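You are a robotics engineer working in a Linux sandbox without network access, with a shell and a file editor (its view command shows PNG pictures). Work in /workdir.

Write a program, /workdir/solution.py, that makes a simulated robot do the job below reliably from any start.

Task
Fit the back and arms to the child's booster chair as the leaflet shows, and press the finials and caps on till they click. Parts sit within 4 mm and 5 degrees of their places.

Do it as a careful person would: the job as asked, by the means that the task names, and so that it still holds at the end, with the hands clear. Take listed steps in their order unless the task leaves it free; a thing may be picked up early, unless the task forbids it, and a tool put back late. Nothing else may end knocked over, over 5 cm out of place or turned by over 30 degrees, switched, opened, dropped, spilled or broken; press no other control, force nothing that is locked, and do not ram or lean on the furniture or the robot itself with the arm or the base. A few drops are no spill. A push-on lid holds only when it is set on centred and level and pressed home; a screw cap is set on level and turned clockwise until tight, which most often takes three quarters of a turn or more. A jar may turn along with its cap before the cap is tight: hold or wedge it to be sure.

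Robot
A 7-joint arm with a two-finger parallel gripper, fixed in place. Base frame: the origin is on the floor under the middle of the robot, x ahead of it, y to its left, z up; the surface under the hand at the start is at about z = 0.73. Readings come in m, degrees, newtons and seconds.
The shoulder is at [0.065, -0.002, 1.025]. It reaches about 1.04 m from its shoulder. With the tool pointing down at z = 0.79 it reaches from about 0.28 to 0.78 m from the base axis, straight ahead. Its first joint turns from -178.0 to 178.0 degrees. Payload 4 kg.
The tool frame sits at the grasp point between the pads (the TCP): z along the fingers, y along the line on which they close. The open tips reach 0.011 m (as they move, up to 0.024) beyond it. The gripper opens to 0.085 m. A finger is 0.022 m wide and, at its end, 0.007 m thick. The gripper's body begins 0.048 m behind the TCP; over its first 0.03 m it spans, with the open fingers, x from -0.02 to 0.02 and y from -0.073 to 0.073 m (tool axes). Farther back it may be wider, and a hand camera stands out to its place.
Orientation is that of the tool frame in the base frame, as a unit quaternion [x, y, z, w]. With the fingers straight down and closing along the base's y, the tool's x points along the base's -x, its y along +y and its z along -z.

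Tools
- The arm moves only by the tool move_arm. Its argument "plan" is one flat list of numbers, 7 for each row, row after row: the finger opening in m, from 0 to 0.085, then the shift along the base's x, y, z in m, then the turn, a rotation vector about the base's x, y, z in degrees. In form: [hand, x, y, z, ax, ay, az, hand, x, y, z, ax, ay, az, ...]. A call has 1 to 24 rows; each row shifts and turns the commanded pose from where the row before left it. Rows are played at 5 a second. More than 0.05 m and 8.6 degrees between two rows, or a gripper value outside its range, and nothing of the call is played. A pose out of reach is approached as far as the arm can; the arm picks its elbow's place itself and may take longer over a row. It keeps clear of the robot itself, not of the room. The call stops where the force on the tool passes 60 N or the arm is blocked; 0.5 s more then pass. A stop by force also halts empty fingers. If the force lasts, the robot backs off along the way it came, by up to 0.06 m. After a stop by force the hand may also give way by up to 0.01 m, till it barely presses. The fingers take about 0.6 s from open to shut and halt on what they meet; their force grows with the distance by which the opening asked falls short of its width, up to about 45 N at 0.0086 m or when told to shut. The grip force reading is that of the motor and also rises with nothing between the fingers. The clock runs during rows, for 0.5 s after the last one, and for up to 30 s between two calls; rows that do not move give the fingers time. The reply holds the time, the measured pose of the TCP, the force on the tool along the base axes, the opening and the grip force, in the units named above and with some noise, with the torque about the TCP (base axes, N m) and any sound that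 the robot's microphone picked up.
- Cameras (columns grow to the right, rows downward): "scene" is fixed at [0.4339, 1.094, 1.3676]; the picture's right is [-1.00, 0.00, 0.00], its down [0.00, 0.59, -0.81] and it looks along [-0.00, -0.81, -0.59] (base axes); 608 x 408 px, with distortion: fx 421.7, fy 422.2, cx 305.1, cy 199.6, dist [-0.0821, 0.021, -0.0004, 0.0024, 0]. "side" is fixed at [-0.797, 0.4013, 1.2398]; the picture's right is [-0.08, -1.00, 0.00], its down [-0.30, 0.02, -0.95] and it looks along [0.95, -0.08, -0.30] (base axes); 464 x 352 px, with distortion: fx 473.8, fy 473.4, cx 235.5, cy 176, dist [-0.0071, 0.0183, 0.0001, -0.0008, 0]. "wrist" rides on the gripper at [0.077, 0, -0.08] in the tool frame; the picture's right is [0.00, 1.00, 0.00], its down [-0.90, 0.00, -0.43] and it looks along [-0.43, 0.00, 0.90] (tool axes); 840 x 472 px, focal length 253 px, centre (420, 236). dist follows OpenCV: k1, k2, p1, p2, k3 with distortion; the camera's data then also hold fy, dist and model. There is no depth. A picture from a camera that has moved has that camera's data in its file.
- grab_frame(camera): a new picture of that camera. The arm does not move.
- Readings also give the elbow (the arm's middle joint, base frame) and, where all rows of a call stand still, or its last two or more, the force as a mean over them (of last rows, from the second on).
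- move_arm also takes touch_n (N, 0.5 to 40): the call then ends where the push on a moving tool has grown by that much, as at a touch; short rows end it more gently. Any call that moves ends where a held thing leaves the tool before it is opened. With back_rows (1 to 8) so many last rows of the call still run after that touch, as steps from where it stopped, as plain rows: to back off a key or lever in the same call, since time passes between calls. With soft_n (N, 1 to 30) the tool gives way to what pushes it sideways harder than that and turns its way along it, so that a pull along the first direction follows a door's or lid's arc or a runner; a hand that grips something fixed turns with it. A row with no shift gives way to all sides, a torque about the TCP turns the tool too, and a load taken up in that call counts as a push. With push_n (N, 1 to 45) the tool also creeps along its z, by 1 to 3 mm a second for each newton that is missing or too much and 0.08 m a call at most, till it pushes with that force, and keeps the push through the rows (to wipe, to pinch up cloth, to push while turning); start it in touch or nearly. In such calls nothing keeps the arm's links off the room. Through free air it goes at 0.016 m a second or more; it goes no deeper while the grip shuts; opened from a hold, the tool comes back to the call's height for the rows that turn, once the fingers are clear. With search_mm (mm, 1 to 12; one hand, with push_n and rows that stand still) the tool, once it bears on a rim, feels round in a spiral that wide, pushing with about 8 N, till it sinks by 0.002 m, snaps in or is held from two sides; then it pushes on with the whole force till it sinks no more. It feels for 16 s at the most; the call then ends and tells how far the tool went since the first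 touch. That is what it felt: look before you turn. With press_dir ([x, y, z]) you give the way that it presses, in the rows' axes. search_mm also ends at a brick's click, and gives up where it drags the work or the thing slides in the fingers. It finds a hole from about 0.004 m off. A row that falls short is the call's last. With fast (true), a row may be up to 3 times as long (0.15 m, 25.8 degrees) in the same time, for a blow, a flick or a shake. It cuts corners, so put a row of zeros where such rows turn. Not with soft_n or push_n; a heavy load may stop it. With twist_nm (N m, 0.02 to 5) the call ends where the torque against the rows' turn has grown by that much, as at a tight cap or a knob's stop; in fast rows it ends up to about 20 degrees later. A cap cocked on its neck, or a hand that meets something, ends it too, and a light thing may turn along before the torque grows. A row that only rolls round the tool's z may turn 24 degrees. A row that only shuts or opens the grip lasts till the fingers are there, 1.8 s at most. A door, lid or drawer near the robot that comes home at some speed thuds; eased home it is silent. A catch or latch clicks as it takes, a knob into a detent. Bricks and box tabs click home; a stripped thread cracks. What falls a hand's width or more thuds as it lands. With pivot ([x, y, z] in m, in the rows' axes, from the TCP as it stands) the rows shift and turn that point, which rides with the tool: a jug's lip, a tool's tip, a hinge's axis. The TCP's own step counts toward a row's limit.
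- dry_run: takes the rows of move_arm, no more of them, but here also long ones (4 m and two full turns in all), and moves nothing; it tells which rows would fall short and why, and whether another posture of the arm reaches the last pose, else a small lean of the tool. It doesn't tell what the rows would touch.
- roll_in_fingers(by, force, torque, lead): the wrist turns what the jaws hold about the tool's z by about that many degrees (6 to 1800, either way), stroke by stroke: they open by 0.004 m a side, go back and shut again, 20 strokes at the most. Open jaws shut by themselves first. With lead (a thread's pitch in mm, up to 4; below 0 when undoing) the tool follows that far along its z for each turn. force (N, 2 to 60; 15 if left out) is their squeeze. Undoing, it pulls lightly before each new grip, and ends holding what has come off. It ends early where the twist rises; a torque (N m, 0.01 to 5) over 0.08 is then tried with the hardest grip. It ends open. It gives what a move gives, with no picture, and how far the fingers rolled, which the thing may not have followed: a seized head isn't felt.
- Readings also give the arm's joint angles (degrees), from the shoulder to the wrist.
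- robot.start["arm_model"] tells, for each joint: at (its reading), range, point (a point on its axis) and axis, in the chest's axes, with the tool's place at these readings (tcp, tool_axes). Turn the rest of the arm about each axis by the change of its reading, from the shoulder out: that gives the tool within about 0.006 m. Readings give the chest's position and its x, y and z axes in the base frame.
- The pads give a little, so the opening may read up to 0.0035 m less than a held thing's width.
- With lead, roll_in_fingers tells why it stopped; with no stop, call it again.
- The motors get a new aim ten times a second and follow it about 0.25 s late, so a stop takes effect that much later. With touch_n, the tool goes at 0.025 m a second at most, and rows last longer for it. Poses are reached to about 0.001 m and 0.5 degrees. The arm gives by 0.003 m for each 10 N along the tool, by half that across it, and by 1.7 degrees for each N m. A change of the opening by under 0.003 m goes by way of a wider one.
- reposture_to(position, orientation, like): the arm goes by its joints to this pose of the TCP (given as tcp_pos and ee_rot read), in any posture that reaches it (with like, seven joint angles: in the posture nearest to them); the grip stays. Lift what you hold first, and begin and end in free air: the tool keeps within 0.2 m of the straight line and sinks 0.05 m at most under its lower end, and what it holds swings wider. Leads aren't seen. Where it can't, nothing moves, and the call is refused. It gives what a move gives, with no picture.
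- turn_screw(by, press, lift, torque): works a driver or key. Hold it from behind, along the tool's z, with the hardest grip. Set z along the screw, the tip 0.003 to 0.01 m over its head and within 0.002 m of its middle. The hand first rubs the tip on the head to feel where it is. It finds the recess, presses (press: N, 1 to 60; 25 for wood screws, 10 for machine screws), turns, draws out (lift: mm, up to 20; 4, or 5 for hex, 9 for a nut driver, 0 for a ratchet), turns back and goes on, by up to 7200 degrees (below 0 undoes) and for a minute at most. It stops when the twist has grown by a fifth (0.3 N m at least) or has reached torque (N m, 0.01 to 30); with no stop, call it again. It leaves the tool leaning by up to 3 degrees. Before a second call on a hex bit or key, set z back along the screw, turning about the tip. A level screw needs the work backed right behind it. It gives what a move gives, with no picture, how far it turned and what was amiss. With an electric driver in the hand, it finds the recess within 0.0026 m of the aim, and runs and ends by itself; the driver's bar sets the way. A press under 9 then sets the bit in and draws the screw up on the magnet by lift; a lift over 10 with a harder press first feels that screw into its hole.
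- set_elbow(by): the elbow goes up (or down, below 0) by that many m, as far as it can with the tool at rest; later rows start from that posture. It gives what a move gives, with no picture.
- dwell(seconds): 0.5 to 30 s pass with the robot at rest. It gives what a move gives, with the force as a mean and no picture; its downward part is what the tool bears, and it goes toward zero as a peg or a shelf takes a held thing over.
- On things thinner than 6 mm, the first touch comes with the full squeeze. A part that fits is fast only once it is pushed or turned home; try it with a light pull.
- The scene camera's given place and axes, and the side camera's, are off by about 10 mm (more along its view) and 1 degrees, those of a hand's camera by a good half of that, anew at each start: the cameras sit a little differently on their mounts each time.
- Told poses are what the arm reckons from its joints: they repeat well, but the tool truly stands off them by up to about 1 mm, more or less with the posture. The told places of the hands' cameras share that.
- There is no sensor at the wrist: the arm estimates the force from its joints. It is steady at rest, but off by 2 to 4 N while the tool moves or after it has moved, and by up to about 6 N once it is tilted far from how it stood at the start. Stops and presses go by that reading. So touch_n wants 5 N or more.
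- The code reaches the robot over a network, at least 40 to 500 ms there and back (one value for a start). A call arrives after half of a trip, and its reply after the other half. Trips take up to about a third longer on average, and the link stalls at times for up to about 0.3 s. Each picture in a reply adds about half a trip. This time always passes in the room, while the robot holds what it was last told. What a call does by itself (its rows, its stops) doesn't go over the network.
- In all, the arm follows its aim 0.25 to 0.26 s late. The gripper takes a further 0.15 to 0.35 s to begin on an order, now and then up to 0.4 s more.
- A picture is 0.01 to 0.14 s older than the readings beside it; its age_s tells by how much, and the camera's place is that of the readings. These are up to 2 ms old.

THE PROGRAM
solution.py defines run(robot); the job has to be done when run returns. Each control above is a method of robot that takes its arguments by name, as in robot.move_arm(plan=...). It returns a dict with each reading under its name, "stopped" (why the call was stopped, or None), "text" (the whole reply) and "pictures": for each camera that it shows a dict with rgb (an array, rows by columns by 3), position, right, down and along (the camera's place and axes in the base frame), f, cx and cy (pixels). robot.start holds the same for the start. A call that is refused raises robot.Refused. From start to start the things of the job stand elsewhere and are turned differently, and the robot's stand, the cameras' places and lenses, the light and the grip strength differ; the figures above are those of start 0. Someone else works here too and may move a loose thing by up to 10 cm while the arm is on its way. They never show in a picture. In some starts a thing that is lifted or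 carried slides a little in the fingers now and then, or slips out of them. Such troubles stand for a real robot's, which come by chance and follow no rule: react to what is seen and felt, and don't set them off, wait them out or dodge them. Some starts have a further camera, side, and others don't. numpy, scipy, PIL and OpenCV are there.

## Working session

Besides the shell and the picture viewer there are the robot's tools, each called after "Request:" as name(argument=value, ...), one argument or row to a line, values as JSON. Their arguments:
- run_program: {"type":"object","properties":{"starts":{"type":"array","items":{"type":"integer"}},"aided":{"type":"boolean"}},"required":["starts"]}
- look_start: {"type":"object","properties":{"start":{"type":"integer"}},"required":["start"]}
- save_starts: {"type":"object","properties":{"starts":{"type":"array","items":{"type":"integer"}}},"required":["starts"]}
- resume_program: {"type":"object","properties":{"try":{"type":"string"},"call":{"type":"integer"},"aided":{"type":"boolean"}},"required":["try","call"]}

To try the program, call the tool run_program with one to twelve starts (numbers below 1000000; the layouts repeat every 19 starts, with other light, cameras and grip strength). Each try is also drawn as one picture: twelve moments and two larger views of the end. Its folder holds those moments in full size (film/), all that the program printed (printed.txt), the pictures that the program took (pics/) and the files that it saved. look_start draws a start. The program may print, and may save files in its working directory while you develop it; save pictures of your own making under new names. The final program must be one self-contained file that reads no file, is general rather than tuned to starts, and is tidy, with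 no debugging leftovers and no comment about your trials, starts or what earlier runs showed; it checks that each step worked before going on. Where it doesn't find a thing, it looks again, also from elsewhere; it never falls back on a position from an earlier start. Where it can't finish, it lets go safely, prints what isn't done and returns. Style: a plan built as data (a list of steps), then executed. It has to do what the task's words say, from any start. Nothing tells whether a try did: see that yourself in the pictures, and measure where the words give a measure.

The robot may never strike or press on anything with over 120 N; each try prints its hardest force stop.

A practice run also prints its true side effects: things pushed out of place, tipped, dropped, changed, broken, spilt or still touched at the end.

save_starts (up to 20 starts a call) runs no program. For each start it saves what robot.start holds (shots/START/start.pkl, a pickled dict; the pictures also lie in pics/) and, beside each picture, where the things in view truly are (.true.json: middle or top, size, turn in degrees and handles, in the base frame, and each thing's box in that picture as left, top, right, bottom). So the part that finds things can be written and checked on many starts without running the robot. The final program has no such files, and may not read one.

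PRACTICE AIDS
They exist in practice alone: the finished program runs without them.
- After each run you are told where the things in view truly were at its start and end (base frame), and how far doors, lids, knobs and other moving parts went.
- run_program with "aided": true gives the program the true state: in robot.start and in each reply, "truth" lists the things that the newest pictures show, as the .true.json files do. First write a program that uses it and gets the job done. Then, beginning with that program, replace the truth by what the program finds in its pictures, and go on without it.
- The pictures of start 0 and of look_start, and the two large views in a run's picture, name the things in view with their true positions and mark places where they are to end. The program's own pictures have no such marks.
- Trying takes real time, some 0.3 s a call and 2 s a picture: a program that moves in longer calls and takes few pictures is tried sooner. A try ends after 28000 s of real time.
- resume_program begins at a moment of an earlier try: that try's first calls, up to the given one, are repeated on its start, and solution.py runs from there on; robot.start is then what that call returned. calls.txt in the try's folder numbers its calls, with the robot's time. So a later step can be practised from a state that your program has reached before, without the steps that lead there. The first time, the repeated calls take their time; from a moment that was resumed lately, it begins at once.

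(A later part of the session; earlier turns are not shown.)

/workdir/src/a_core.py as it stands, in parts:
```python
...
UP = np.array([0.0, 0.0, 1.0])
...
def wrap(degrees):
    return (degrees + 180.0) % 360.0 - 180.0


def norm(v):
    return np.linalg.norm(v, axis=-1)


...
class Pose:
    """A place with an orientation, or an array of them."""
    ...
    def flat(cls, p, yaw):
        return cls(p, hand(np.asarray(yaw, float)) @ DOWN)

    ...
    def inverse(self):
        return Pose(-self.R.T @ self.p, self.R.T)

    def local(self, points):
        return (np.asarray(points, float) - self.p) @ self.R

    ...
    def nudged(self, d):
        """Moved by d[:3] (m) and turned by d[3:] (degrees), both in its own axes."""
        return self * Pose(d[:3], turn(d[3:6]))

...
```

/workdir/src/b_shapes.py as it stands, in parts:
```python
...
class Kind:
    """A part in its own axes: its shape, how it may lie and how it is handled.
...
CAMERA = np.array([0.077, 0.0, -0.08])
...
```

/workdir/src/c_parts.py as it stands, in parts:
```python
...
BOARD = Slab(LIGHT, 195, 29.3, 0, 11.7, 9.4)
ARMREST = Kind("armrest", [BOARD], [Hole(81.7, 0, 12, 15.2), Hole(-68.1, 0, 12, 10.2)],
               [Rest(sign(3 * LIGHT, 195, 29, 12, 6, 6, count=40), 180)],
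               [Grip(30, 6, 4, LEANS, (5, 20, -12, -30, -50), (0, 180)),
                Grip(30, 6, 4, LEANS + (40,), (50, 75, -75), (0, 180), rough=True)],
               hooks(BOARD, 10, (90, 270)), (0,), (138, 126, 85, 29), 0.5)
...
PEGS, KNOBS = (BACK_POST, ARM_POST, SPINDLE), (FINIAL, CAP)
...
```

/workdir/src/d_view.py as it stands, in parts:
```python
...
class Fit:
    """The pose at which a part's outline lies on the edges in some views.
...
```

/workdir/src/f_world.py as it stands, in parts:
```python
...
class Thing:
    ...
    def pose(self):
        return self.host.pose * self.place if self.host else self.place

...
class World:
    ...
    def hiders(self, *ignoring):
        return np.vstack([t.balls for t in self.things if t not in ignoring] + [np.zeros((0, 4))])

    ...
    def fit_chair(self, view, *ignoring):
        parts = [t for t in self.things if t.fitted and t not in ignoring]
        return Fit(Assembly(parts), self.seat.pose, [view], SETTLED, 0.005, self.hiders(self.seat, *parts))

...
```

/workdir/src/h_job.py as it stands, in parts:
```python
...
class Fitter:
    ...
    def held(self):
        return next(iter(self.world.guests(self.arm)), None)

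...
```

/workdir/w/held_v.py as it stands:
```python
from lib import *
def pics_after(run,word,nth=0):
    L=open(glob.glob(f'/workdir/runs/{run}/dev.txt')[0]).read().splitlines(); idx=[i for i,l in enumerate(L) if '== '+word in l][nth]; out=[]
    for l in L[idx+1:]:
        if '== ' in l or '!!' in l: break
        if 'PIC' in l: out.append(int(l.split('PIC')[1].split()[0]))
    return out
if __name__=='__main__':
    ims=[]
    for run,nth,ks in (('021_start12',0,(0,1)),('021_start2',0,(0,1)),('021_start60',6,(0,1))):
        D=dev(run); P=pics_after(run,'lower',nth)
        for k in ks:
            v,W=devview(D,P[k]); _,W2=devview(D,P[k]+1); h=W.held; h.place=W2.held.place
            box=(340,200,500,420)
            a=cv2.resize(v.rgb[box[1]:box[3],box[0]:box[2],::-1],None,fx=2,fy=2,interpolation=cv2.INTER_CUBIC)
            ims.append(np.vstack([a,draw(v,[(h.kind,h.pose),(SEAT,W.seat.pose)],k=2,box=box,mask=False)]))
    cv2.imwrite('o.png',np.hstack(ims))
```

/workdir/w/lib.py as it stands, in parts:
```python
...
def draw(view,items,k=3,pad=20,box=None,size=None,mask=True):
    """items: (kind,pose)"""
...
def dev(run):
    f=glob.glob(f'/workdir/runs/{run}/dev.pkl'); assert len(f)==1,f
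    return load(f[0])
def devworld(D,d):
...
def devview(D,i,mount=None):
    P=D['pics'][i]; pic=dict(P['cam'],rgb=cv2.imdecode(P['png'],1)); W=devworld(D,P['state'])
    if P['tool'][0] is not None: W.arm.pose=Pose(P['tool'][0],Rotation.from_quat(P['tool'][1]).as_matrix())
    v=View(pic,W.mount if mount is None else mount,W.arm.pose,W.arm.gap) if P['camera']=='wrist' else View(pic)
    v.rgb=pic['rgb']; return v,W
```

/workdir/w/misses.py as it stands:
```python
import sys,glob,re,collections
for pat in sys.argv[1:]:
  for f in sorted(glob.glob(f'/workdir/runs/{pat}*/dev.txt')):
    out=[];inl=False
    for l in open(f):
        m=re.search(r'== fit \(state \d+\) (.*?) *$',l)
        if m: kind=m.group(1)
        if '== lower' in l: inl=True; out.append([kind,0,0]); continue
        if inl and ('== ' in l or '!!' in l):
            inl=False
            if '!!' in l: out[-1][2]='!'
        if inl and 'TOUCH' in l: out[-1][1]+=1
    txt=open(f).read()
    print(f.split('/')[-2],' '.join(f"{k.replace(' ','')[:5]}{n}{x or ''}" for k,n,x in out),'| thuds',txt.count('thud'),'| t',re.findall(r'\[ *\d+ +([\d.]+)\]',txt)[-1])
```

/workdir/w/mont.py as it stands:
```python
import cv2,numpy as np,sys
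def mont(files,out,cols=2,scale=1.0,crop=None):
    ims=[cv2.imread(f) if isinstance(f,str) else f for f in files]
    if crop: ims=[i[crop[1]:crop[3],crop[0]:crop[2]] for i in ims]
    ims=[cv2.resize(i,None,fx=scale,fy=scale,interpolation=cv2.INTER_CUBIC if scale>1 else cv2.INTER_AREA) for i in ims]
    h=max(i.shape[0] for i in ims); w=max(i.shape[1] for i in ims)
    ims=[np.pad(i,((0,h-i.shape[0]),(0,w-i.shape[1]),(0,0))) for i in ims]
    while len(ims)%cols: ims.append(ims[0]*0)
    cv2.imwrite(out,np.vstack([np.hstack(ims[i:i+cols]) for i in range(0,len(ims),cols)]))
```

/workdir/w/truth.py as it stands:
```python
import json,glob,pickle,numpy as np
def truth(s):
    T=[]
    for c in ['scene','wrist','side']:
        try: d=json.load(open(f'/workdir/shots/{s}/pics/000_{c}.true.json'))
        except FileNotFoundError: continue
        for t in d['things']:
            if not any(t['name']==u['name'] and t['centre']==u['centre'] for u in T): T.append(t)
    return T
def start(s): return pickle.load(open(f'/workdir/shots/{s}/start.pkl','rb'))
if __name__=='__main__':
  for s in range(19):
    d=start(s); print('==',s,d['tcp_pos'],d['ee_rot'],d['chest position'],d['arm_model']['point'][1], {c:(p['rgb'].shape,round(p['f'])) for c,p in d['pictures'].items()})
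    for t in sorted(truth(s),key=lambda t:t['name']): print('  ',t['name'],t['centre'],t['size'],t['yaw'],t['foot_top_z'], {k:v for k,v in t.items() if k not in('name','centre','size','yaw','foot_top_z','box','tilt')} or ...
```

```bash
cd /workdir; python3 w/misses.py 021; sed -n 305,345p runs/021_start42/dev.txt | cut -c1-200 | grep -v PIC; grep -h "fit back post\|fit arm post\|fit spindle" -B4 runs/021_start{54,58,9,5}/dev.txt | grep -A4 "== verify" | grep "fit back post\|fit arm post\|fit spindle" | cut -c12-110 | head -40
```

```text
021_start12 backp16! | thuds 0 | t 189.2
021_start2 backp10 backp6 armpo3 | thuds 0 | t 331.8
021_start42 backp0 backp0 armpo0 armpo0 armre4! | thuds 1 | t 346.4
021_start5 backp0 backp0 armpo0 armpo1 armre0 armre0 spind1 spind1 spind1 spind0 spind2 crest0 finia0 finia0 cap0 cap1 | thuds 0 | t 550.9
021_start54 backp0 backp0 armpo0 armpo0 armre1 armre1 spind3 spind0 spind0 spind0 spind6 crest0 finia0 finia0 cap0 cap1 | thuds 0 | t 556.4
021_start58 backp0 backp0 armpo1 armpo3 armre0 armre0 spind0 spind0 spind0 spind3 spind1 crest0 finia0 finia0 cap0 cap0 | thuds 0 | t 518.3
021_start60 backp0 backp0 armpo0 armpo0 armre0 armre11 spind16! | thuds 0 | t 392.7
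021_start9 backp0 backp0 armpo0 armpo1 armre1 armre1 spind0 spind0 spind0 spind1 spind0 crest0 finia0 | thuds 0 | t 412.7
[174 320.0]     held armrest sup 0.74 ends 0.47 n 116 pads [ 1.3 -0.   0. ] origin [1.  0.2 0.6] [-0.1 -1.1  0.4] lean 1.2 z 0.9889
[174 320.0]        true-held [ 0.5 -0.2 -0.2] tilt 0
[175 322.4]   move 6 {'touch_n': 8.0} [0.4815 1.0012] [ 64 -18  11   0] F [-1.3, 1.0, 1.4] T [-0.12, -0.16, 0.06] gap 30.0
[176 322.4]     fit chair  sup 0.92 n 534 [-0.3  0.5 -0.1  0.1  0.1 -0. ] lean 0.1
[176 322.4]     held armrest sup 0.85 ends 0.64 n 116 pads [-0.6 -0.1  0.6] origin [-0.4 -0.1  0.3] [0.3 0.7 0.1] lean 0.6 z 0.9750
[176 322.4]        true-held [ 1.1 -0.3 -1. ] tilt 1
[177 326.1]   move 13 {'touch_n': 8.0} [0.4819 0.962 ] [ 64 -18  10   0] F [-0.7, 1.1, 1.2] T [-0.25, 0.03, 0.2] gap 30.0
[178 326.1]     fit chair  sup 0.91 n 529 [ 0.2 -0.1 -0.2  0.   0.  -0. ] lean 0.0
[178 326.1]     held armrest sup 0.76 ends 0.58 n 115 pads [-0.1 -0.1  0.5] origin [-0.  -0.1  0.3] [-0.1  0.2 -0. ] lean 0.2 z 0.9352
[178 326.1]        true-held [ 1.1 -0.4 -0.8] tilt 1
[179 330.5]   move 16 {'touch_n': 8.0} [0.4821 0.9102] [ 64 -18  11   0] F [-1.5, 0.1, 6.4] T [0.09, -0.36, 0.17] gap 30.0
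[180 330.5]     fit chair  sup 0.88 n 530 [ 0.1 -0.  -0.4 -0.  -0.  -0.1] lean 0.0
[180 330.5]     held armrest sup 0.81 ends 0.70 n 94 pads [ 0.5 -0.  -0.7] origin [ 4.2 -0.3 -8.5] [ 0.  14.5 -0.4] lean 15.0 z 0.8927
[180 330.5]        true-held [-2.2  0.1 -1.1] tilt 16
[181 334.1]   move 18 {'touch_n': 8.0} [0.4852 0.906 ] [ 64 -19  -5   0] F [-1.2, 0.8, -1.6] T [-0.4, 0.02, -0.11] gap 30.0 stopped in row 12: TOUCH; the commanded pose now lies on the row's line, as 
[182 335.0]   move 1  [0.4854 0.9105] [ 64 -18  -4   0] F [-2.1, 0.9, -0.1] T [-0.28, -0.25, -0.09] gap 30.0
[183 335.0]     fit chair  sup 0.82 n 475 [-0.3  0.3 -0.3 -0.   0.1 -0. ] lean 0.1
[183 335.0]     held armrest sup 0.70 ends 0.60 n 84 pads [-1.8 -0.1 -1.5] origin [ -0.3  -0.1 -11.6] [-0.  17.  -0.1] lean 16.9 z 0.8955
[183 335.0]        true-held [-1.5 -0.3 -0.8] tilt 17
[184 338.7]   move 22 {'touch_n': 8.0} [0.491  0.9218] [ 63 -18 -20   0] F [-1.3, 1.2, 0.1] T [-0.09, -0.2, 0.02] gap 30.0 stopped in row 13: TOUCH; the commanded pose now lies on the row's line, as f
[185 339.6]   move 1  [0.4904 0.9259] [ 63 -18 -21   0] F [-0.5, 2.0, -1.3] T [-0.22, -0.16, -0.09] gap 30.0
[186 339.6]     fit chair  sup 0.87 n 304 [-0.6 -0.3 -0.5 -0.  -0.   0.2] lean 0.0
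[186 339.6]     held armrest sup 0.78 ends 0.68 n 86 pads [-1.3  0.3 -0.4] origin [-1.3  0.3 -1.3] [ 0.1  1.6 -0. ] lean 2.2 z 0.9043
[186 339.6]        true-held [-0.9 -0.8 -0.6] tilt 3
[187 342.1]   move 18 {'touch_n': 8.0} [0.4886 0.922 ] [ 63 -18 -23   1] F [-0.8, 1.0, 2.0] T [-0.1, -0.35, 0.12] gap 30.0 stopped in row 7: TOUCH; the commanded pose now lies on the row's line, as fa
[188 343.0]   move 1  [0.4882 0.9256] [ 63 -18 -24   1] F [-0.6, 1.6, -0.2] T [-0.11, -0.16, -0.08] gap 30.0
[189 343.0]     fit chair  sup 0.83 n 252 [-0.2  0.5 -0.4  0.  -0.   0.1] lean 0.0
[189 343.0]     held armrest sup 0.84 ends 0.81 n 86 pads [-2.8  0.4 -0.7] origin [-2.9  0.5 -1.6] [0.3 1.7 0.3] lean 1.1 z 0.9054
[189 343.0]        true-held [ 3.  -1.8  0. ] tilt 1
[190 345.4]   move 18 {'touch_n': 8.0} [0.4947 0.9252] [ 63 -18 -24   0] F [-1.1, 1.2, 1.8] T [-0.18, -0.37, 0.13] gap 30.0 stopped in row 6: TOUCH; the commanded pose now lies on the row's line, as f
[191 346.4]   move 1  [0.4952 0.9292] [ 63 -18 -25   0] F [-1.2, 1.2, -0.9] T [-0.19, -0.24, 0.2] gap 30.0
[192 346.4]     fit chair  sup 0.05 n 4 [ 0.   0.2 -0.  -0.  -0.  -0.1] lean 0.0
[192 346.4] !!  lower the seat is not where it was
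[192 346.4] !!  fit the seat is not where it was
     fit back post  sup 0.74 n 89 [-0.4  1.2 -1.4  0.4  0.2  0. ] lean 0.5
     fit back post  sup 0.53 n 88 [-0.1  1.7 -0.9  0.7 -0.6 -0. ] lean 0.9
     fit arm post  sup 0.92 n 76 [-0.7  1.7  1.4  0.6  0.2 -0. ] lean 0.7
     fit arm post  sup 0.81 n 78 [ 0.4  1.9  1.7  0.4 -0.1  0. ] lean 0.5
     fit spindle  sup 0.34 n 93 [-1.5 -0.9  0.1  0.2 -0.2  0. ] lean 0.2
     fit spindle  sup 0.68 n 92 [-0.5  0.2 -0.8 -0.3 -1.1  0. ] lean 0.9
     fit spindle  sup 0.31 n 96 [ 1.   0.3 -0.5 -0.2  0.2 -0. ] lean 0.1
     fit spindle  sup 0.91 n 94 [ 1.4  0.4  2.9 -0.1  1.  -0. ] lean 1.0
     fit spindle  sup 0.64 n 85 [-0.8  0.6  1.   0.2  0.  -0. ] lean 0.3
     fit back post  sup 0.98 n 86 [-0.1 -1.2  1.4 -0.3  0.1 -0. ] lean 0.4
     fit back post  sup 0.96 n 99 [-1.  -0.1 -1.2  0.   0.6 -0. ] lean 0.5
     fit arm post  sup 0.63 n 54 [ 0.9 -0.6  1.4 -0.7  0.9  0. ] lean 1.1
     fit arm post  sup 0.98 n 61 [-2.  -0.3  1.7 -0.2  0.3  0. ] lean 0.3
     fit spindle  sup 0.68 n 96 [ 0.2 -0.7 -2.1 -0.1  1.6  0. ] lean 1.4
     fit spindle  sup 0.84 n 104 [-0.9  0.3 -0.1  0.3  2.1 -0. ] lean 2.3
     fit spindle  sup 0.93 n 91 [-1.1 -0.6  0.7 -0.  -0.1  0. ] lean 0.1
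     fit spindle  sup 0.91 n 46 [-0.1  0.2  0.8  0.1  0.1  0. ] lean 0.3
     fit spindle  sup 0.68 n 91 [-0.5 -0.2  0.6 -0.4  1.2 -0. ] lean 1.4
     fit back post  sup 0.43 n 109 [ 0.6 -0.1 -0.   1.1 -0.1 -0. ] lean 1.1
     fit back post  sup 0.47 n 105 [-0.9  0.7 -0.7  1.  -0.4  0. ] lean 1.0
     fit arm post  sup 0.83 n 72 [-0.9  2.1  1.7  0.5  0.2  0. ] lean 0.5
     fit arm post  sup 0.68 n 68 [ 0.6  1.7  0.8  0.3 -0.2  0. ] lean 0.4
     fit spindle  sup 0.28 n 92 [ 0.2 -0.4  0.2  1.  -1.2  0. ] lean 1.6
     fit spindle  sup 0.63 n 86 [-0.4  0.6 -1.1 -0.5 -1.5  0. ] lean 1.6
     fit spindle  sup 0.38 n 85 [ 0.8  0.6 -0.5 -0.1  0.4 -0. ] lean 0.3
     fit spindle  sup 0.81 n 86 [ 1.  -0.   0.4 -0.3  0.7 -0. ] lean 0.8
     fit spindle  sup 0.63 n 76 [-0.3  0.7 -0.1  0.4 -0.6  0. ] lean 0.7
     fit back post  sup 0.62 n 80 [-2.5 -0.2 -0.6 -0.1 -0.1 -0. ] lean 0.2
     fit back post  sup 0.86 n 68 [-1.2 -0.   1.  -0.   0.   0. ] lean 0.1
     fit arm post  sup 0.53 n 72 [-1.8 -0.3  1.5 -0.3  0.1  0. ] lean 0.3
     fit arm post  sup 0.92 n 72 [-2.5 -0.2  2.1 -0.2  0.7 -0. ] lean 0.7
     fit spindle  sup 0.79 n 90 [-1.5  0.4  1.5  0.   0.2  0. ] lean 0.0
     fit spindle  sup 0.61 n 87 [-0.5  0.2 -0.4  0.1 -0.8 -0. ] lean 0.9
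     fit spindle  sup 0.72 n 88 [-0.4  0.4  0.4  0.3 -0.2 -0. ] lean 0.4
     fit spindle  sup 0.71 n 52 [-0.2 -0.3  0.5 -0.   0.4  0. ] lean 0.3
     fit spindle  sup 0.32 n 90 [ 0.2  0.7  1.  -1.1  0.8 -0. ] lean 1.4
```

```bash
cd /workdir/w; cat > t.py <<'E'
from lib import *
for run in ('021_start54','021_start58','021_start9','021_start42','021_start60'):
    D=dev(run); seen=[]
    ver=[s['call'] for s in D['states'] if s['name']=='verify']
    for P in D['pics']:
        if P['state']['call']-1 not in ver: continue
        T=P['truth']; S=[u for u in T if 'seat' in u['name']]
        if not S: continue
        W=devworld(D,P['state']); yaw=S[0]['yaw']; yaw+=90*round(wrap(W.seat.pose.yaw-yaw)/90)
        F=Pose.flat(S[0]['centre'],yaw)
        L=[(u['name'].split()[-2][0]+u['name'].split()[-1][0],(F.local(u['centre'])*1000).round(1),u['tilt']) for u in T if ('post' in u['name'] or u['name']=='chair armrest') and abs(F.local(u['centre'])[:2]).max()<.115]
        print(run[-2:],P['state']['call'],' '.join(f"{n}({p[0]:.1f},{p[1]:.1f},{p[2]:.0f})t{t}" for n,p,t in L))
        if len(seen)>5: break
        seen.append(1)
print(D['pics'][30]['truth'][0])
E
python3 t.py; sed -n '/== lower (state 4[0-9])/,/!!\|== press/p' ../runs/021_start60/dev.txt | grep -v "PIC\|fit chair" | cut -c1-170 | head -70
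```

```text
54 70 bp(-108.6,91.7,105)t0
54 84 bp(107.2,91.5,105)t0 bp(-108.6,91.7,105)t0
54 98 bp(107.2,91.5,105)t0 bp(-108.6,91.7,105)t0 ap(-109.0,-58.3,56)t0
54 112 bp(107.2,91.5,105)t0 bp(-108.6,91.7,105)t0 ap(107.4,-57.8,56)t0 ap(-109.0,-58.3,56)t0
54 130 bp(107.2,91.5,105)t0 bp(-108.6,91.7,105)t0 ap(107.4,-57.8,56)t0 ap(-109.0,-58.3,56)t0 ca(-108.6,9.7,98)t0
54 159 bp(107.2,91.5,105)t0 bp(-108.6,91.7,105)t0 ap(107.4,-57.8,56)t0 ap(-109.0,-58.3,56)t0 ca(-108.6,9.7,98)t0 ca(107.2,9.4,98)t0
54 182 bp(107.2,91.5,105)t0 bp(-108.6,91.7,105)t0 ap(107.4,-57.8,56)t0 ap(-109.0,-58.3,56)t0 ca(-108.6,9.7,98)t0 ca(107.2,9.4,98)t0
58 29 bp(-107.7,92.9,105)t0
58 43 bp(108.7,92.4,105)t0 bp(-107.7,92.9,105)t0
58 60 bp(108.7,92.4,105)t0 bp(-107.7,92.9,105)t0 ap(-107.9,-57.0,56)t0
58 83 bp(108.7,92.4,105)t0 bp(-107.7,92.9,105)t0 ap(-107.9,-57.0,56)t0 ap(108.5,-57.5,56)t0
58 102 bp(108.7,92.4,105)t0 bp(-108.4,92.2,105)t0 ap(-107.9,-57.0,56)t0 ap(108.5,-57.5,56)t0 ca(-108.4,10.1,98)t0
58 121 bp(108.0,93.1,105)t0 bp(-108.4,92.2,105)t0 ap(-107.9,-57.0,56)t0 ap(108.5,-57.5,56)t0 ca(108.0,11.1,98)t0 ca(-108.4,10.1,98)t0
58 135 bp(108.7,92.4,105)t0 bp(-108.4,92.2,105)t0 ap(-107.9,-57.0,56)t0 ap(108.5,-57.5,56)t0 ca(108.0,11.1,98)t0 ca(-108.4,10.1,98)t0
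t9 30 bp(-107.9,92.2,105)t0
t9 44 bp(-107.9,92.2,105)t0 bp(108.6,91.7,105)t0
t9 58 bp(-107.9,92.2,105)t0 bp(108.6,91.7,105)t0 ap(-108.1,-57.1,56)t0
t9 72 bp(-107.9,92.2,105)t0 bp(108.6,91.7,105)t0 ap(-108.1,-57.1,56)t0 ap(107.6,-58.2,56)t0
t9 90 bp(-107.1,92.9,105)t0 bp(108.6,91.7,105)t0 ap(-108.1,-57.1,56)t0 ap(107.6,-58.2,56)t0 ca(-108.6,10.9,98)t0
t9 108 bp(-107.1,92.9,105)t0 bp(108.6,91.7,105)t0 ap(-108.1,-57.1,56)t0 ap(107.6,-58.2,56)t0 ca(108.6,9.7,98)t0 ca(-108.6,10.9,98)t0
t9 122 bp(-107.1,92.9,105)t0 bp(108.6,91.7,105)t0 ap(-108.1,-57.1,56)t0 ap(107.6,-58.2,56)t0 ca(108.6,9.7,98)t0 ca(-108.6,10.9,98)t0
42 93 bp(-107.5,91.9,105)t0
42 107 bp(108.2,91.2,105)t0 bp(-107.5,91.9,105)t0
42 121 bp(108.2,91.2,105)t0 bp(-107.5,91.9,105)t0 ap(-108.2,-58.7,56)t0
42 135 bp(108.2,91.2,105)t0 bp(-107.5,91.9,105)t0 ap(107.5,-58.0,56)t0 ap(-108.2,-58.7,56)t0
60 63 bp(-108.4,92.2,105)t0
60 77 bp(107.3,92.4,105)t0 bp(-108.4,92.2,105)t0
60 91 bp(107.3,92.4,105)t0 bp(-108.4,92.2,105)t0 ap(-107.9,-58.5,56)t0
60 105 bp(107.3,92.4,105)t0 bp(-108.4,92.2,105)t0 ap(108.5,-57.5,56)t0 ap(-107.9,-58.5,56)t0
60 123 bp(107.3,92.4,105)t0 bp(-109.1,91.4,105)t0 ap(108.5,-57.5,56)t0 ap(-107.9,-58.5,56)t0 ca(-108.4,8.7,98)t0
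60 172 bp(107.1,92.9,105)t0 bp(-108.6,91.7,105)t0 ap(108.1,-57.1,56)t0 ap(-107.6,-58.2,56)t0 ca(107.8,11.5,98)t0 ca(-107.9,9.0,98)t0
{'name': 'booster chair seat', 'centre': [0.454, 0.379, 0.759], 'size': [0.26, 0.23, 0.058], 'yaw': -46.0, 'tilt': 0, 'foot_top_z': [0.73, 0.788]}
[130 258.4] == lower (state 45) 
[131 258.4]     held armrest sup 0.53 ends 0.40 n 113 pads [-1.2 -0.5  0.2] origin [-1.2 -0.4  0.2] [-0.2 -0.   0.2] lean 0.3 z 0.9885
[131 258.4]        true-held [ 2.  -0.1 -1.3] tilt 1
[132 261.6]   move 6 {'touch_n': 8.0} [0.5374 1.0036] [32 12 10  0] F [-1.4, -1.0, -1.9] T [0.28, -0.32, -0.17] gap 30.0
[133 261.6]     held armrest sup 0.66 ends 0.56 n 114 pads [ 0.1  0.1 -0.6] origin [-0.   0.1 -0.4] [-0.  -0.2 -0.1] lean 0.2 z 0.9778
[133 261.6]        true-held [ 2.4  0.5 -0.9] tilt 1
[134 265.5]   move 13 {'touch_n': 8.0} [0.5374 0.9623] [32 12 10  0] F [-1.3, -0.7, -1.8] T [0.09, -0.2, -0.07] gap 30.0
[135 265.5]     held armrest sup 0.76 ends 0.64 n 113 pads [-0.3  0.1 -0.4] origin [-0.3  0.1 -0.4] [-0.   0.1  0.1] lean 0.3 z 0.9370
[135 265.5]        true-held [ 2.5 -0.  -0.7] tilt 1
[136 270.2]   move 16 {'touch_n': 8.0} [0.5371 0.9115] [32 12 10  0] F [-1.2, -0.1, -0.7] T [0.18, -0.18, 0.01] gap 30.0 stopped in row 16: TOUCH; the commanded pose now 
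[137 271.2]   move 1  [0.5368 0.9159] [32 12 10  0] F [-1.1, 0.1, -2.5] T [0.09, -0.12, -0.09] gap 30.0
[138 271.2]     held armrest sup 0.74 ends 0.68 n 92 pads [ 0.5  0.5 -0.3] origin [ 4.2  0.3 -9. ] [ 0.1 17.2 -0.3] lean 17.0 z 0.8999
[138 271.2]        true-held [-0.3 -0.5 -0.6] tilt 16
[139 275.6]   move 16 {'touch_n': 8.0} [0.5412 0.9042] [32 12 -7  0] F [-1.3, 0.1, -1.7] T [0.02, -0.07, -0.16] gap 30.0
[140 275.6]     held armrest sup 0.65 ends 0.67 n 91 pads [-1.4 -0.6 -0.5] origin [-1.  -0.8 -2.6] [-0.1  3.8 -0.4] lean 4.1 z 0.8817
[140 275.6]        true-held [1.1 0.6 1.4] tilt 1
[141 279.0]   move 12 {'touch_n': 8.0} [0.5445 0.8868] [ 32  12 -10   0] F [-2.3, -1.7, -2.7] T [0.56, -0.63, -0.24] gap 30.0 stopped in row 11: TOUCH; the commanded pose
[142 280.7]   move 1  [0.5435 0.8913] [ 32  12 -10   0] F [-1.2, 0.5, 0.7] T [0.34, -0.39, -0.23] gap 30.0
[143 280.7]     held armrest sup 0.61 ends 0.61 n 91 pads [-1.  -0.  -0.4] origin [-0.8 -0.1 -1.1] [-0.1  1.4 -0.2] lean 2.0 z 0.8684
[143 280.7]        true-held [2.7 0.2 1.8] tilt 3
[144 283.2]   move 9 {'touch_n': 8.0} [0.5444 0.8923] [ 32  12 -11   0] F [-0.9, -0.3, -1.4] T [0.22, -0.26, -0.14] gap 30.0 stopped in row 6: TOUCH; the commanded pose n
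[145 284.9]   move 1  [0.5451 0.898 ] [ 33  11 -11   0] F [-2.1, -1.1, 0.0] T [0.06, -0.18, -0.08] gap 30.0
[146 284.9]     held armrest sup 0.68 ends 0.68 n 91 pads [ 0.4 -0.2 -0. ] origin [ 0.4 -0.1  0.5] [ 0.  -1.1  0.2] lean 0.3 z 0.8743
[146 284.9]        true-held [ 1.5 -0.   1.9] tilt 4
[147 287.4]   move 9 {'touch_n': 8.0} [0.5454 0.8923] [ 32  12 -10   0] F [-2.9, -1.7, 0.7] T [0.41, -0.32, -0.02] gap 30.0 stopped in row 7: TOUCH; the commanded pose no
[148 288.5]   move 1  [0.5454 0.8961] [ 32  11 -11   0] F [-2.3, -0.1, -0.7] T [0.05, -0.15, -0.03] gap 30.0
[149 288.5]     held armrest sup 0.68 ends 0.69 n 90 pads [ 0.   0.1 -0.2] origin [ 0.1 -0.  -0.6] [-0.   0.8 -0.2] lean 0.7 z 0.8727
[149 288.5]        true-held [1.5 0.1 2.3] tilt 4
[150 290.9]   move 9 {'touch_n': 8.0} [0.5442 0.8933] [ 33  11 -11   0] F [-0.9, -1.0, -1.0] T [0.19, -0.05, -0.12] gap 30.0 stopped in row 6: TOUCH; the commanded pose n
[151 291.9]   move 1  [0.5445 0.8972] [ 33  11 -11   0] F [-1.1, -0.6, -1.4] T [0.03, 0.03, -0.22] gap 30.0
[152 291.9]     held armrest sup 0.66 ends 0.67 n 90 pads [0.5 0.1 0.1] origin [0.4 0.1 0.6] [-0.  -1.1  0. ] lean 0.0 z 0.8733
[152 291.9]        true-held [ 1.  -0.2  2. ] tilt 4
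[153 294.3]   move 9 {'touch_n': 8.0} [0.5442 0.8898] [ 32  12 -10   0] F [-5.2, -0.6, -1.5] T [0.26, -0.59, 0.11] gap 30.0 stopped in row 6: TOUCH; the commanded pose no
[154 295.2]   move 1  [0.5442 0.8953] [ 32  12 -11   0] F [-2.9, -0.4, -1.0] T [0.08, -0.16, -0.08] gap 30.0
[155 295.2]     held armrest sup 0.64 ends 0.67 n 89 pads [-1.2 -0.4 -0.4] origin [-1.  -0.5 -1.7] [-0.1  2.5 -0.3] lean 2.5 z 0.8733
[155 295.2]        true-held [2.3 0.2 3.8] tilt 4
[156 297.7]   move 10 {'touch_n': 8.0} [0.5457 0.8981] [ 32  11 -12   0] F [-3.3, -1.5, -0.2] T [0.27, -0.17, -0.11] gap 30.0 stopped in row 6: TOUCH; the commanded pose 
[157 298.6]   move 1  [0.5465 0.9014] [ 33  11 -12   0] F [-2.5, -1.5, -1.3] T [0.28, 0.03, -0.02] gap 30.0
[158 298.6]     held armrest sup 0.69 ends 0.69 n 90 pads [ 0.6  0.9 -0. ] origin [0.5 1.1 0.7] [ 0.1 -1.5  0.4] lean 0.5 z 0.8780
[158 298.6]        true-held [1.4 0.5 3.6] tilt 6
[159 301.2]   move 10 {'touch_n': 8.0} [0.5446 0.8949] [ 32  12 -11  -1] F [-0.7, 0.9, -2.0] T [0.55, -0.43, 0.02] gap 30.0 stopped in row 6: TOUCH; the commanded pose no
[160 302.1]   move 1  [0.5445 0.8981] [ 32  11 -12  -1] F [0.1, 2.5, -3.5] T [0.34, -0.36, 0.0] gap 30.0
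[161 302.1]     held armrest sup 0.69 ends 0.68 n 90 pads [ 0.1 -0.5 -0.2] origin [ 0.1 -0.5  0.1] [-0.1 -0.4 -0.1] lean 0.5 z 0.8748
[161 302.1]        true-held [1.5 0.  3.4] tilt 6
[162 304.7]   move 10 {'touch_n': 8.0} [0.54   0.8952] [ 32  11 -10   0] F [-1.1, 0.0, -0.4] T [0.01, -0.08, -0.08] gap 30.0 stopped in row 7: TOUCH; the commanded pose n
[163 305.6]   move 1  [0.5401 0.8994] [ 32  11 -10   0] F [-1.1, 0.0, -1.0] T [0.04, -0.01, -0.14] gap 30.0
[164 305.6]     held armrest sup 0.70 ends 0.68 n 91 pads [ 0.1 -0.3 -0.1] origin [ 0.1 -0.3  0.1] [ 0.  -0.4 -0. ] lean 0.5 z 0.8766
[164 305.6]        true-held [1.6 0.2 3.2] tilt 5
[165 308.3]   move 11 {'touch_n': 8.0} [0.5435 0.8946] [ 32  10 -11   0] F [-1.9, -2.1, 0.1] T [0.31, 0.01, -0.01] gap 30.0 stopped in row 7: TOUCH; the commanded pose no
[166 309.2]   move 1  [0.5442 0.8987] [ 32  10 -11   0] F [-2.1, -2.1, -0.5] T [0.23, -0.05, -0.01] gap 30.0
[167 309.2]     held armrest sup 0.69 ends 0.68 n 93 pads [ 0.1  0.1 -0.1] origin [-0.   0.2  0.8] [-0.1 -1.7  0. ] lean 1.8 z 0.8749
[167 309.2]        true-held [2.5 0.6 3.3] tilt 8
[168 312.7]   move 10 {'touch_n': 8.0} [0.5399 0.8778] [32 11 -8 -1] F [0.1, 0.3, -2.4] T [0.31, -0.21, -0.11] gap 30.0 stopped in row 10: TOUCH; the commanded pose now l
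[168 312.7] == press (state 46) armrest 0
```

```bash
cd /workdir/w; cat > t.py <<'E'
from held_v import *
ims=[]
for run,nth,ks in (('021_start60',5,(0,1,2)),('021_start42',4,(0,1,2)),('021_start54',5,(0,1,2))):
    D=dev(run); P=pics_after(run,'lower',nth); row=[]
    for k in ks:
        v,W=devview(D,P[k]); _,W2=devview(D,P[k]+1); h=W.held; h.place=W2.held.place
        box=(330,20,510,400)
        a=cv2.resize(v.rgb[box[1]:box[3],box[0]:box[2],::-1],None,fx=1.5,fy=1.5,interpolation=cv2.INTER_CUBIC)
        row.append(draw(v,[(h.kind,h.pose)]+[(t.kind,t.pose) for t in W.things if t.fitted and t.kind in PEGS],k=1.5,box=box,mask=False))
        if k==0: row.append(a)
    ims.append(np.hstack(row[:2]+row[3:]))
cv2.imwrite('o.png',np.vstack([np.hstack(ims[:2]),np.hstack([ims[2],0*ims[2]])]))
E
python3 t.py && echo ok
```

```text
ok
```

View /workdir/w/o.png

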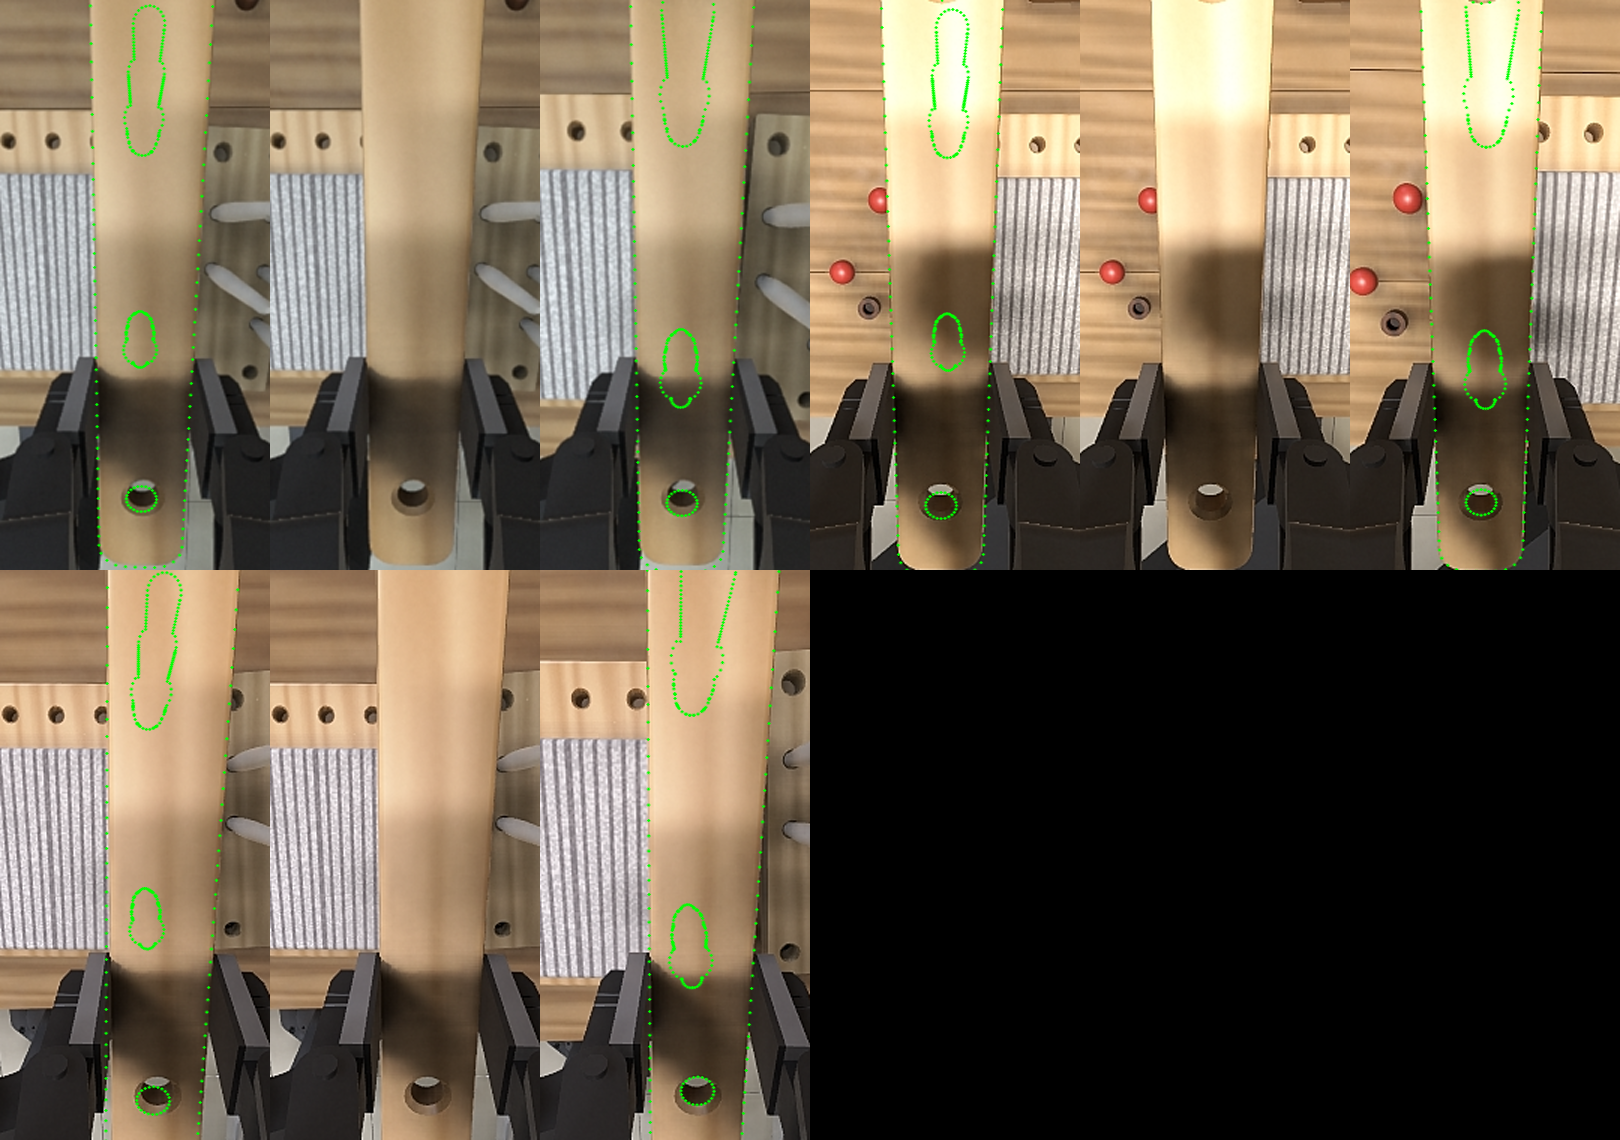

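```bash
cd /workdir/w; cat > t.py <<'E'
from held_v import *
import pickle
BARE=Kind('bare',[BOARD])
for run in [f'021_start{s}' for s in (60,54,58,5,9,42)]+['018_start13','018_start9','018_start2','018_start5']:
    D=dev(run)
    L=[i for i,s in enumerate(D['states']) if s['name']=='lower']
    for nth,i in enumerate(L):
        W0=devworld(D,D['states'][i])
        if W0.held.kind is not ARMREST: continue
        out=[]
        for k in pics_after(run,'lower',nth)[:3]:
            v,W=devview(D,k); T=D['pics'][k]['truth']
            if not T: continue
            S=[u for u in T if 'seat' in u['name']]; seat=W.fit_chair(v).pose; off=seat.p-0.017*UP-S[0]['centre']
            pads=W.arm.pose.nudged([0,0,.016,0,0,0]); blind=W.arm.pose*W0.held.place
            f=Fit(BARE,blind,[v],np.array([.0002,.001,.001,1.2,2.5,1]),.004,W.hiders(W.held),frame=pads,shade=.5)
            u=min(T,key=lambda u:norm(u['centre']+off-blind.p))
            out.append([((u['centre']+off-p([0,0,.006]))@p.R*1000) for p in (blind,f.pose)])
        if out:
            o=np.array(out); t=W0.held.place.inverse()
            print(run[-7:],'place',round(t([0,0,.018])[0]*1000),'camx',round(t(CAMERA)[0]*1000),'blind',o[:,0].mean(0).round(1),'sd',o[:,0].std(0).round(1),'fit',o[:,1].mean(0).round(1))
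E
python3 t.py
```

```text
start60 place -30 camx 29 blind [ 2.2  0.8 -0.4] sd [0.2 0.1 0.2] fit [1.8 0.7 1. ]
start60 place -30 camx 29 blind [0.7 0.2 0.9] sd [0.2 0.3 0.1] fit [ 0.7 -0.1  0.9]
start54 place -30 camx 9 blind [ 1.9 -0.2 -0.1] sd [0.4 0.1 0.8] fit [1.4 0.5 1.2]
start54 place -30 camx 29 blind [ 0.9 -0.5 -2. ] sd [0.1 0.5 0.2] fit [ 1.   0.1 -1.1]
start58 place -50 camx -89 blind [-1.1 -0.1 -0.8] sd [0.5 0.1 0.4] fit [-1.  -0.1 -1.6]
start58 place -30 camx 29 blind [-0.1 -0.9  0.5] sd [0.2 0.3 0.3] fit [-0.1 -1.3  0.9]
_start5 place 5 camx 22 blind [ 0.  -0.  -1.1] sd [0.3 0.4 0.4] fit [-0.2 -0.2 -0.5]
_start5 place -12 camx -105 blind [-2.3  0.1 -0.1] sd [0.2 0.3 0.6] fit [-2.2 -0.   0.1]
_start9 place -30 camx 29 blind [2.1 0.5 0.1] sd [0.2 0.2 0.4] fit [1.8 0.  0.8]
_start9 place -50 camx -11 blind [ 0.5  0.8 -3.9] sd [0.4 0.3 0.4] fit [ 0.8 -0.1  0.3]
start42 place -30 camx 29 blind [ 1.7  0.2 -0.4] sd [0.  0.2 0.4] fit [1.5 0.3 1.1]
start13 place -50 camx 27 blind [ 1.2 -0.6  2. ] sd [0.1 0.2 0.4] fit [ 0.9  0.1 -3. ]
start13 place -50 camx -89 blind [ 0.1  0.2 -0.3] sd [0.  0.5 0.1] fit [ 0.2 -0.  -0.3]
_start9 place -30 camx 29 blind [2.5 0.4 0.7] sd [0.4 0.1 0.2] fit [2.2 0.3 0.8]
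_start9 place -50 camx -11 blind [ 1.3  0.7 -4.3] sd [0.3 0.3 0.2] fit [1.2 0.1 0.7]
_start2 place 5 camx 44 blind [ 2.  -0.8  0.2] sd [0.2 0.5 0.4] fit [ 1.5 -0.5  0.9]
_start2 place -30 camx 29 blind [ 0.4 -1.2  0.9] sd [0.2 0.3 0.4] fit [ 0.3 -1.2  0.8]
```

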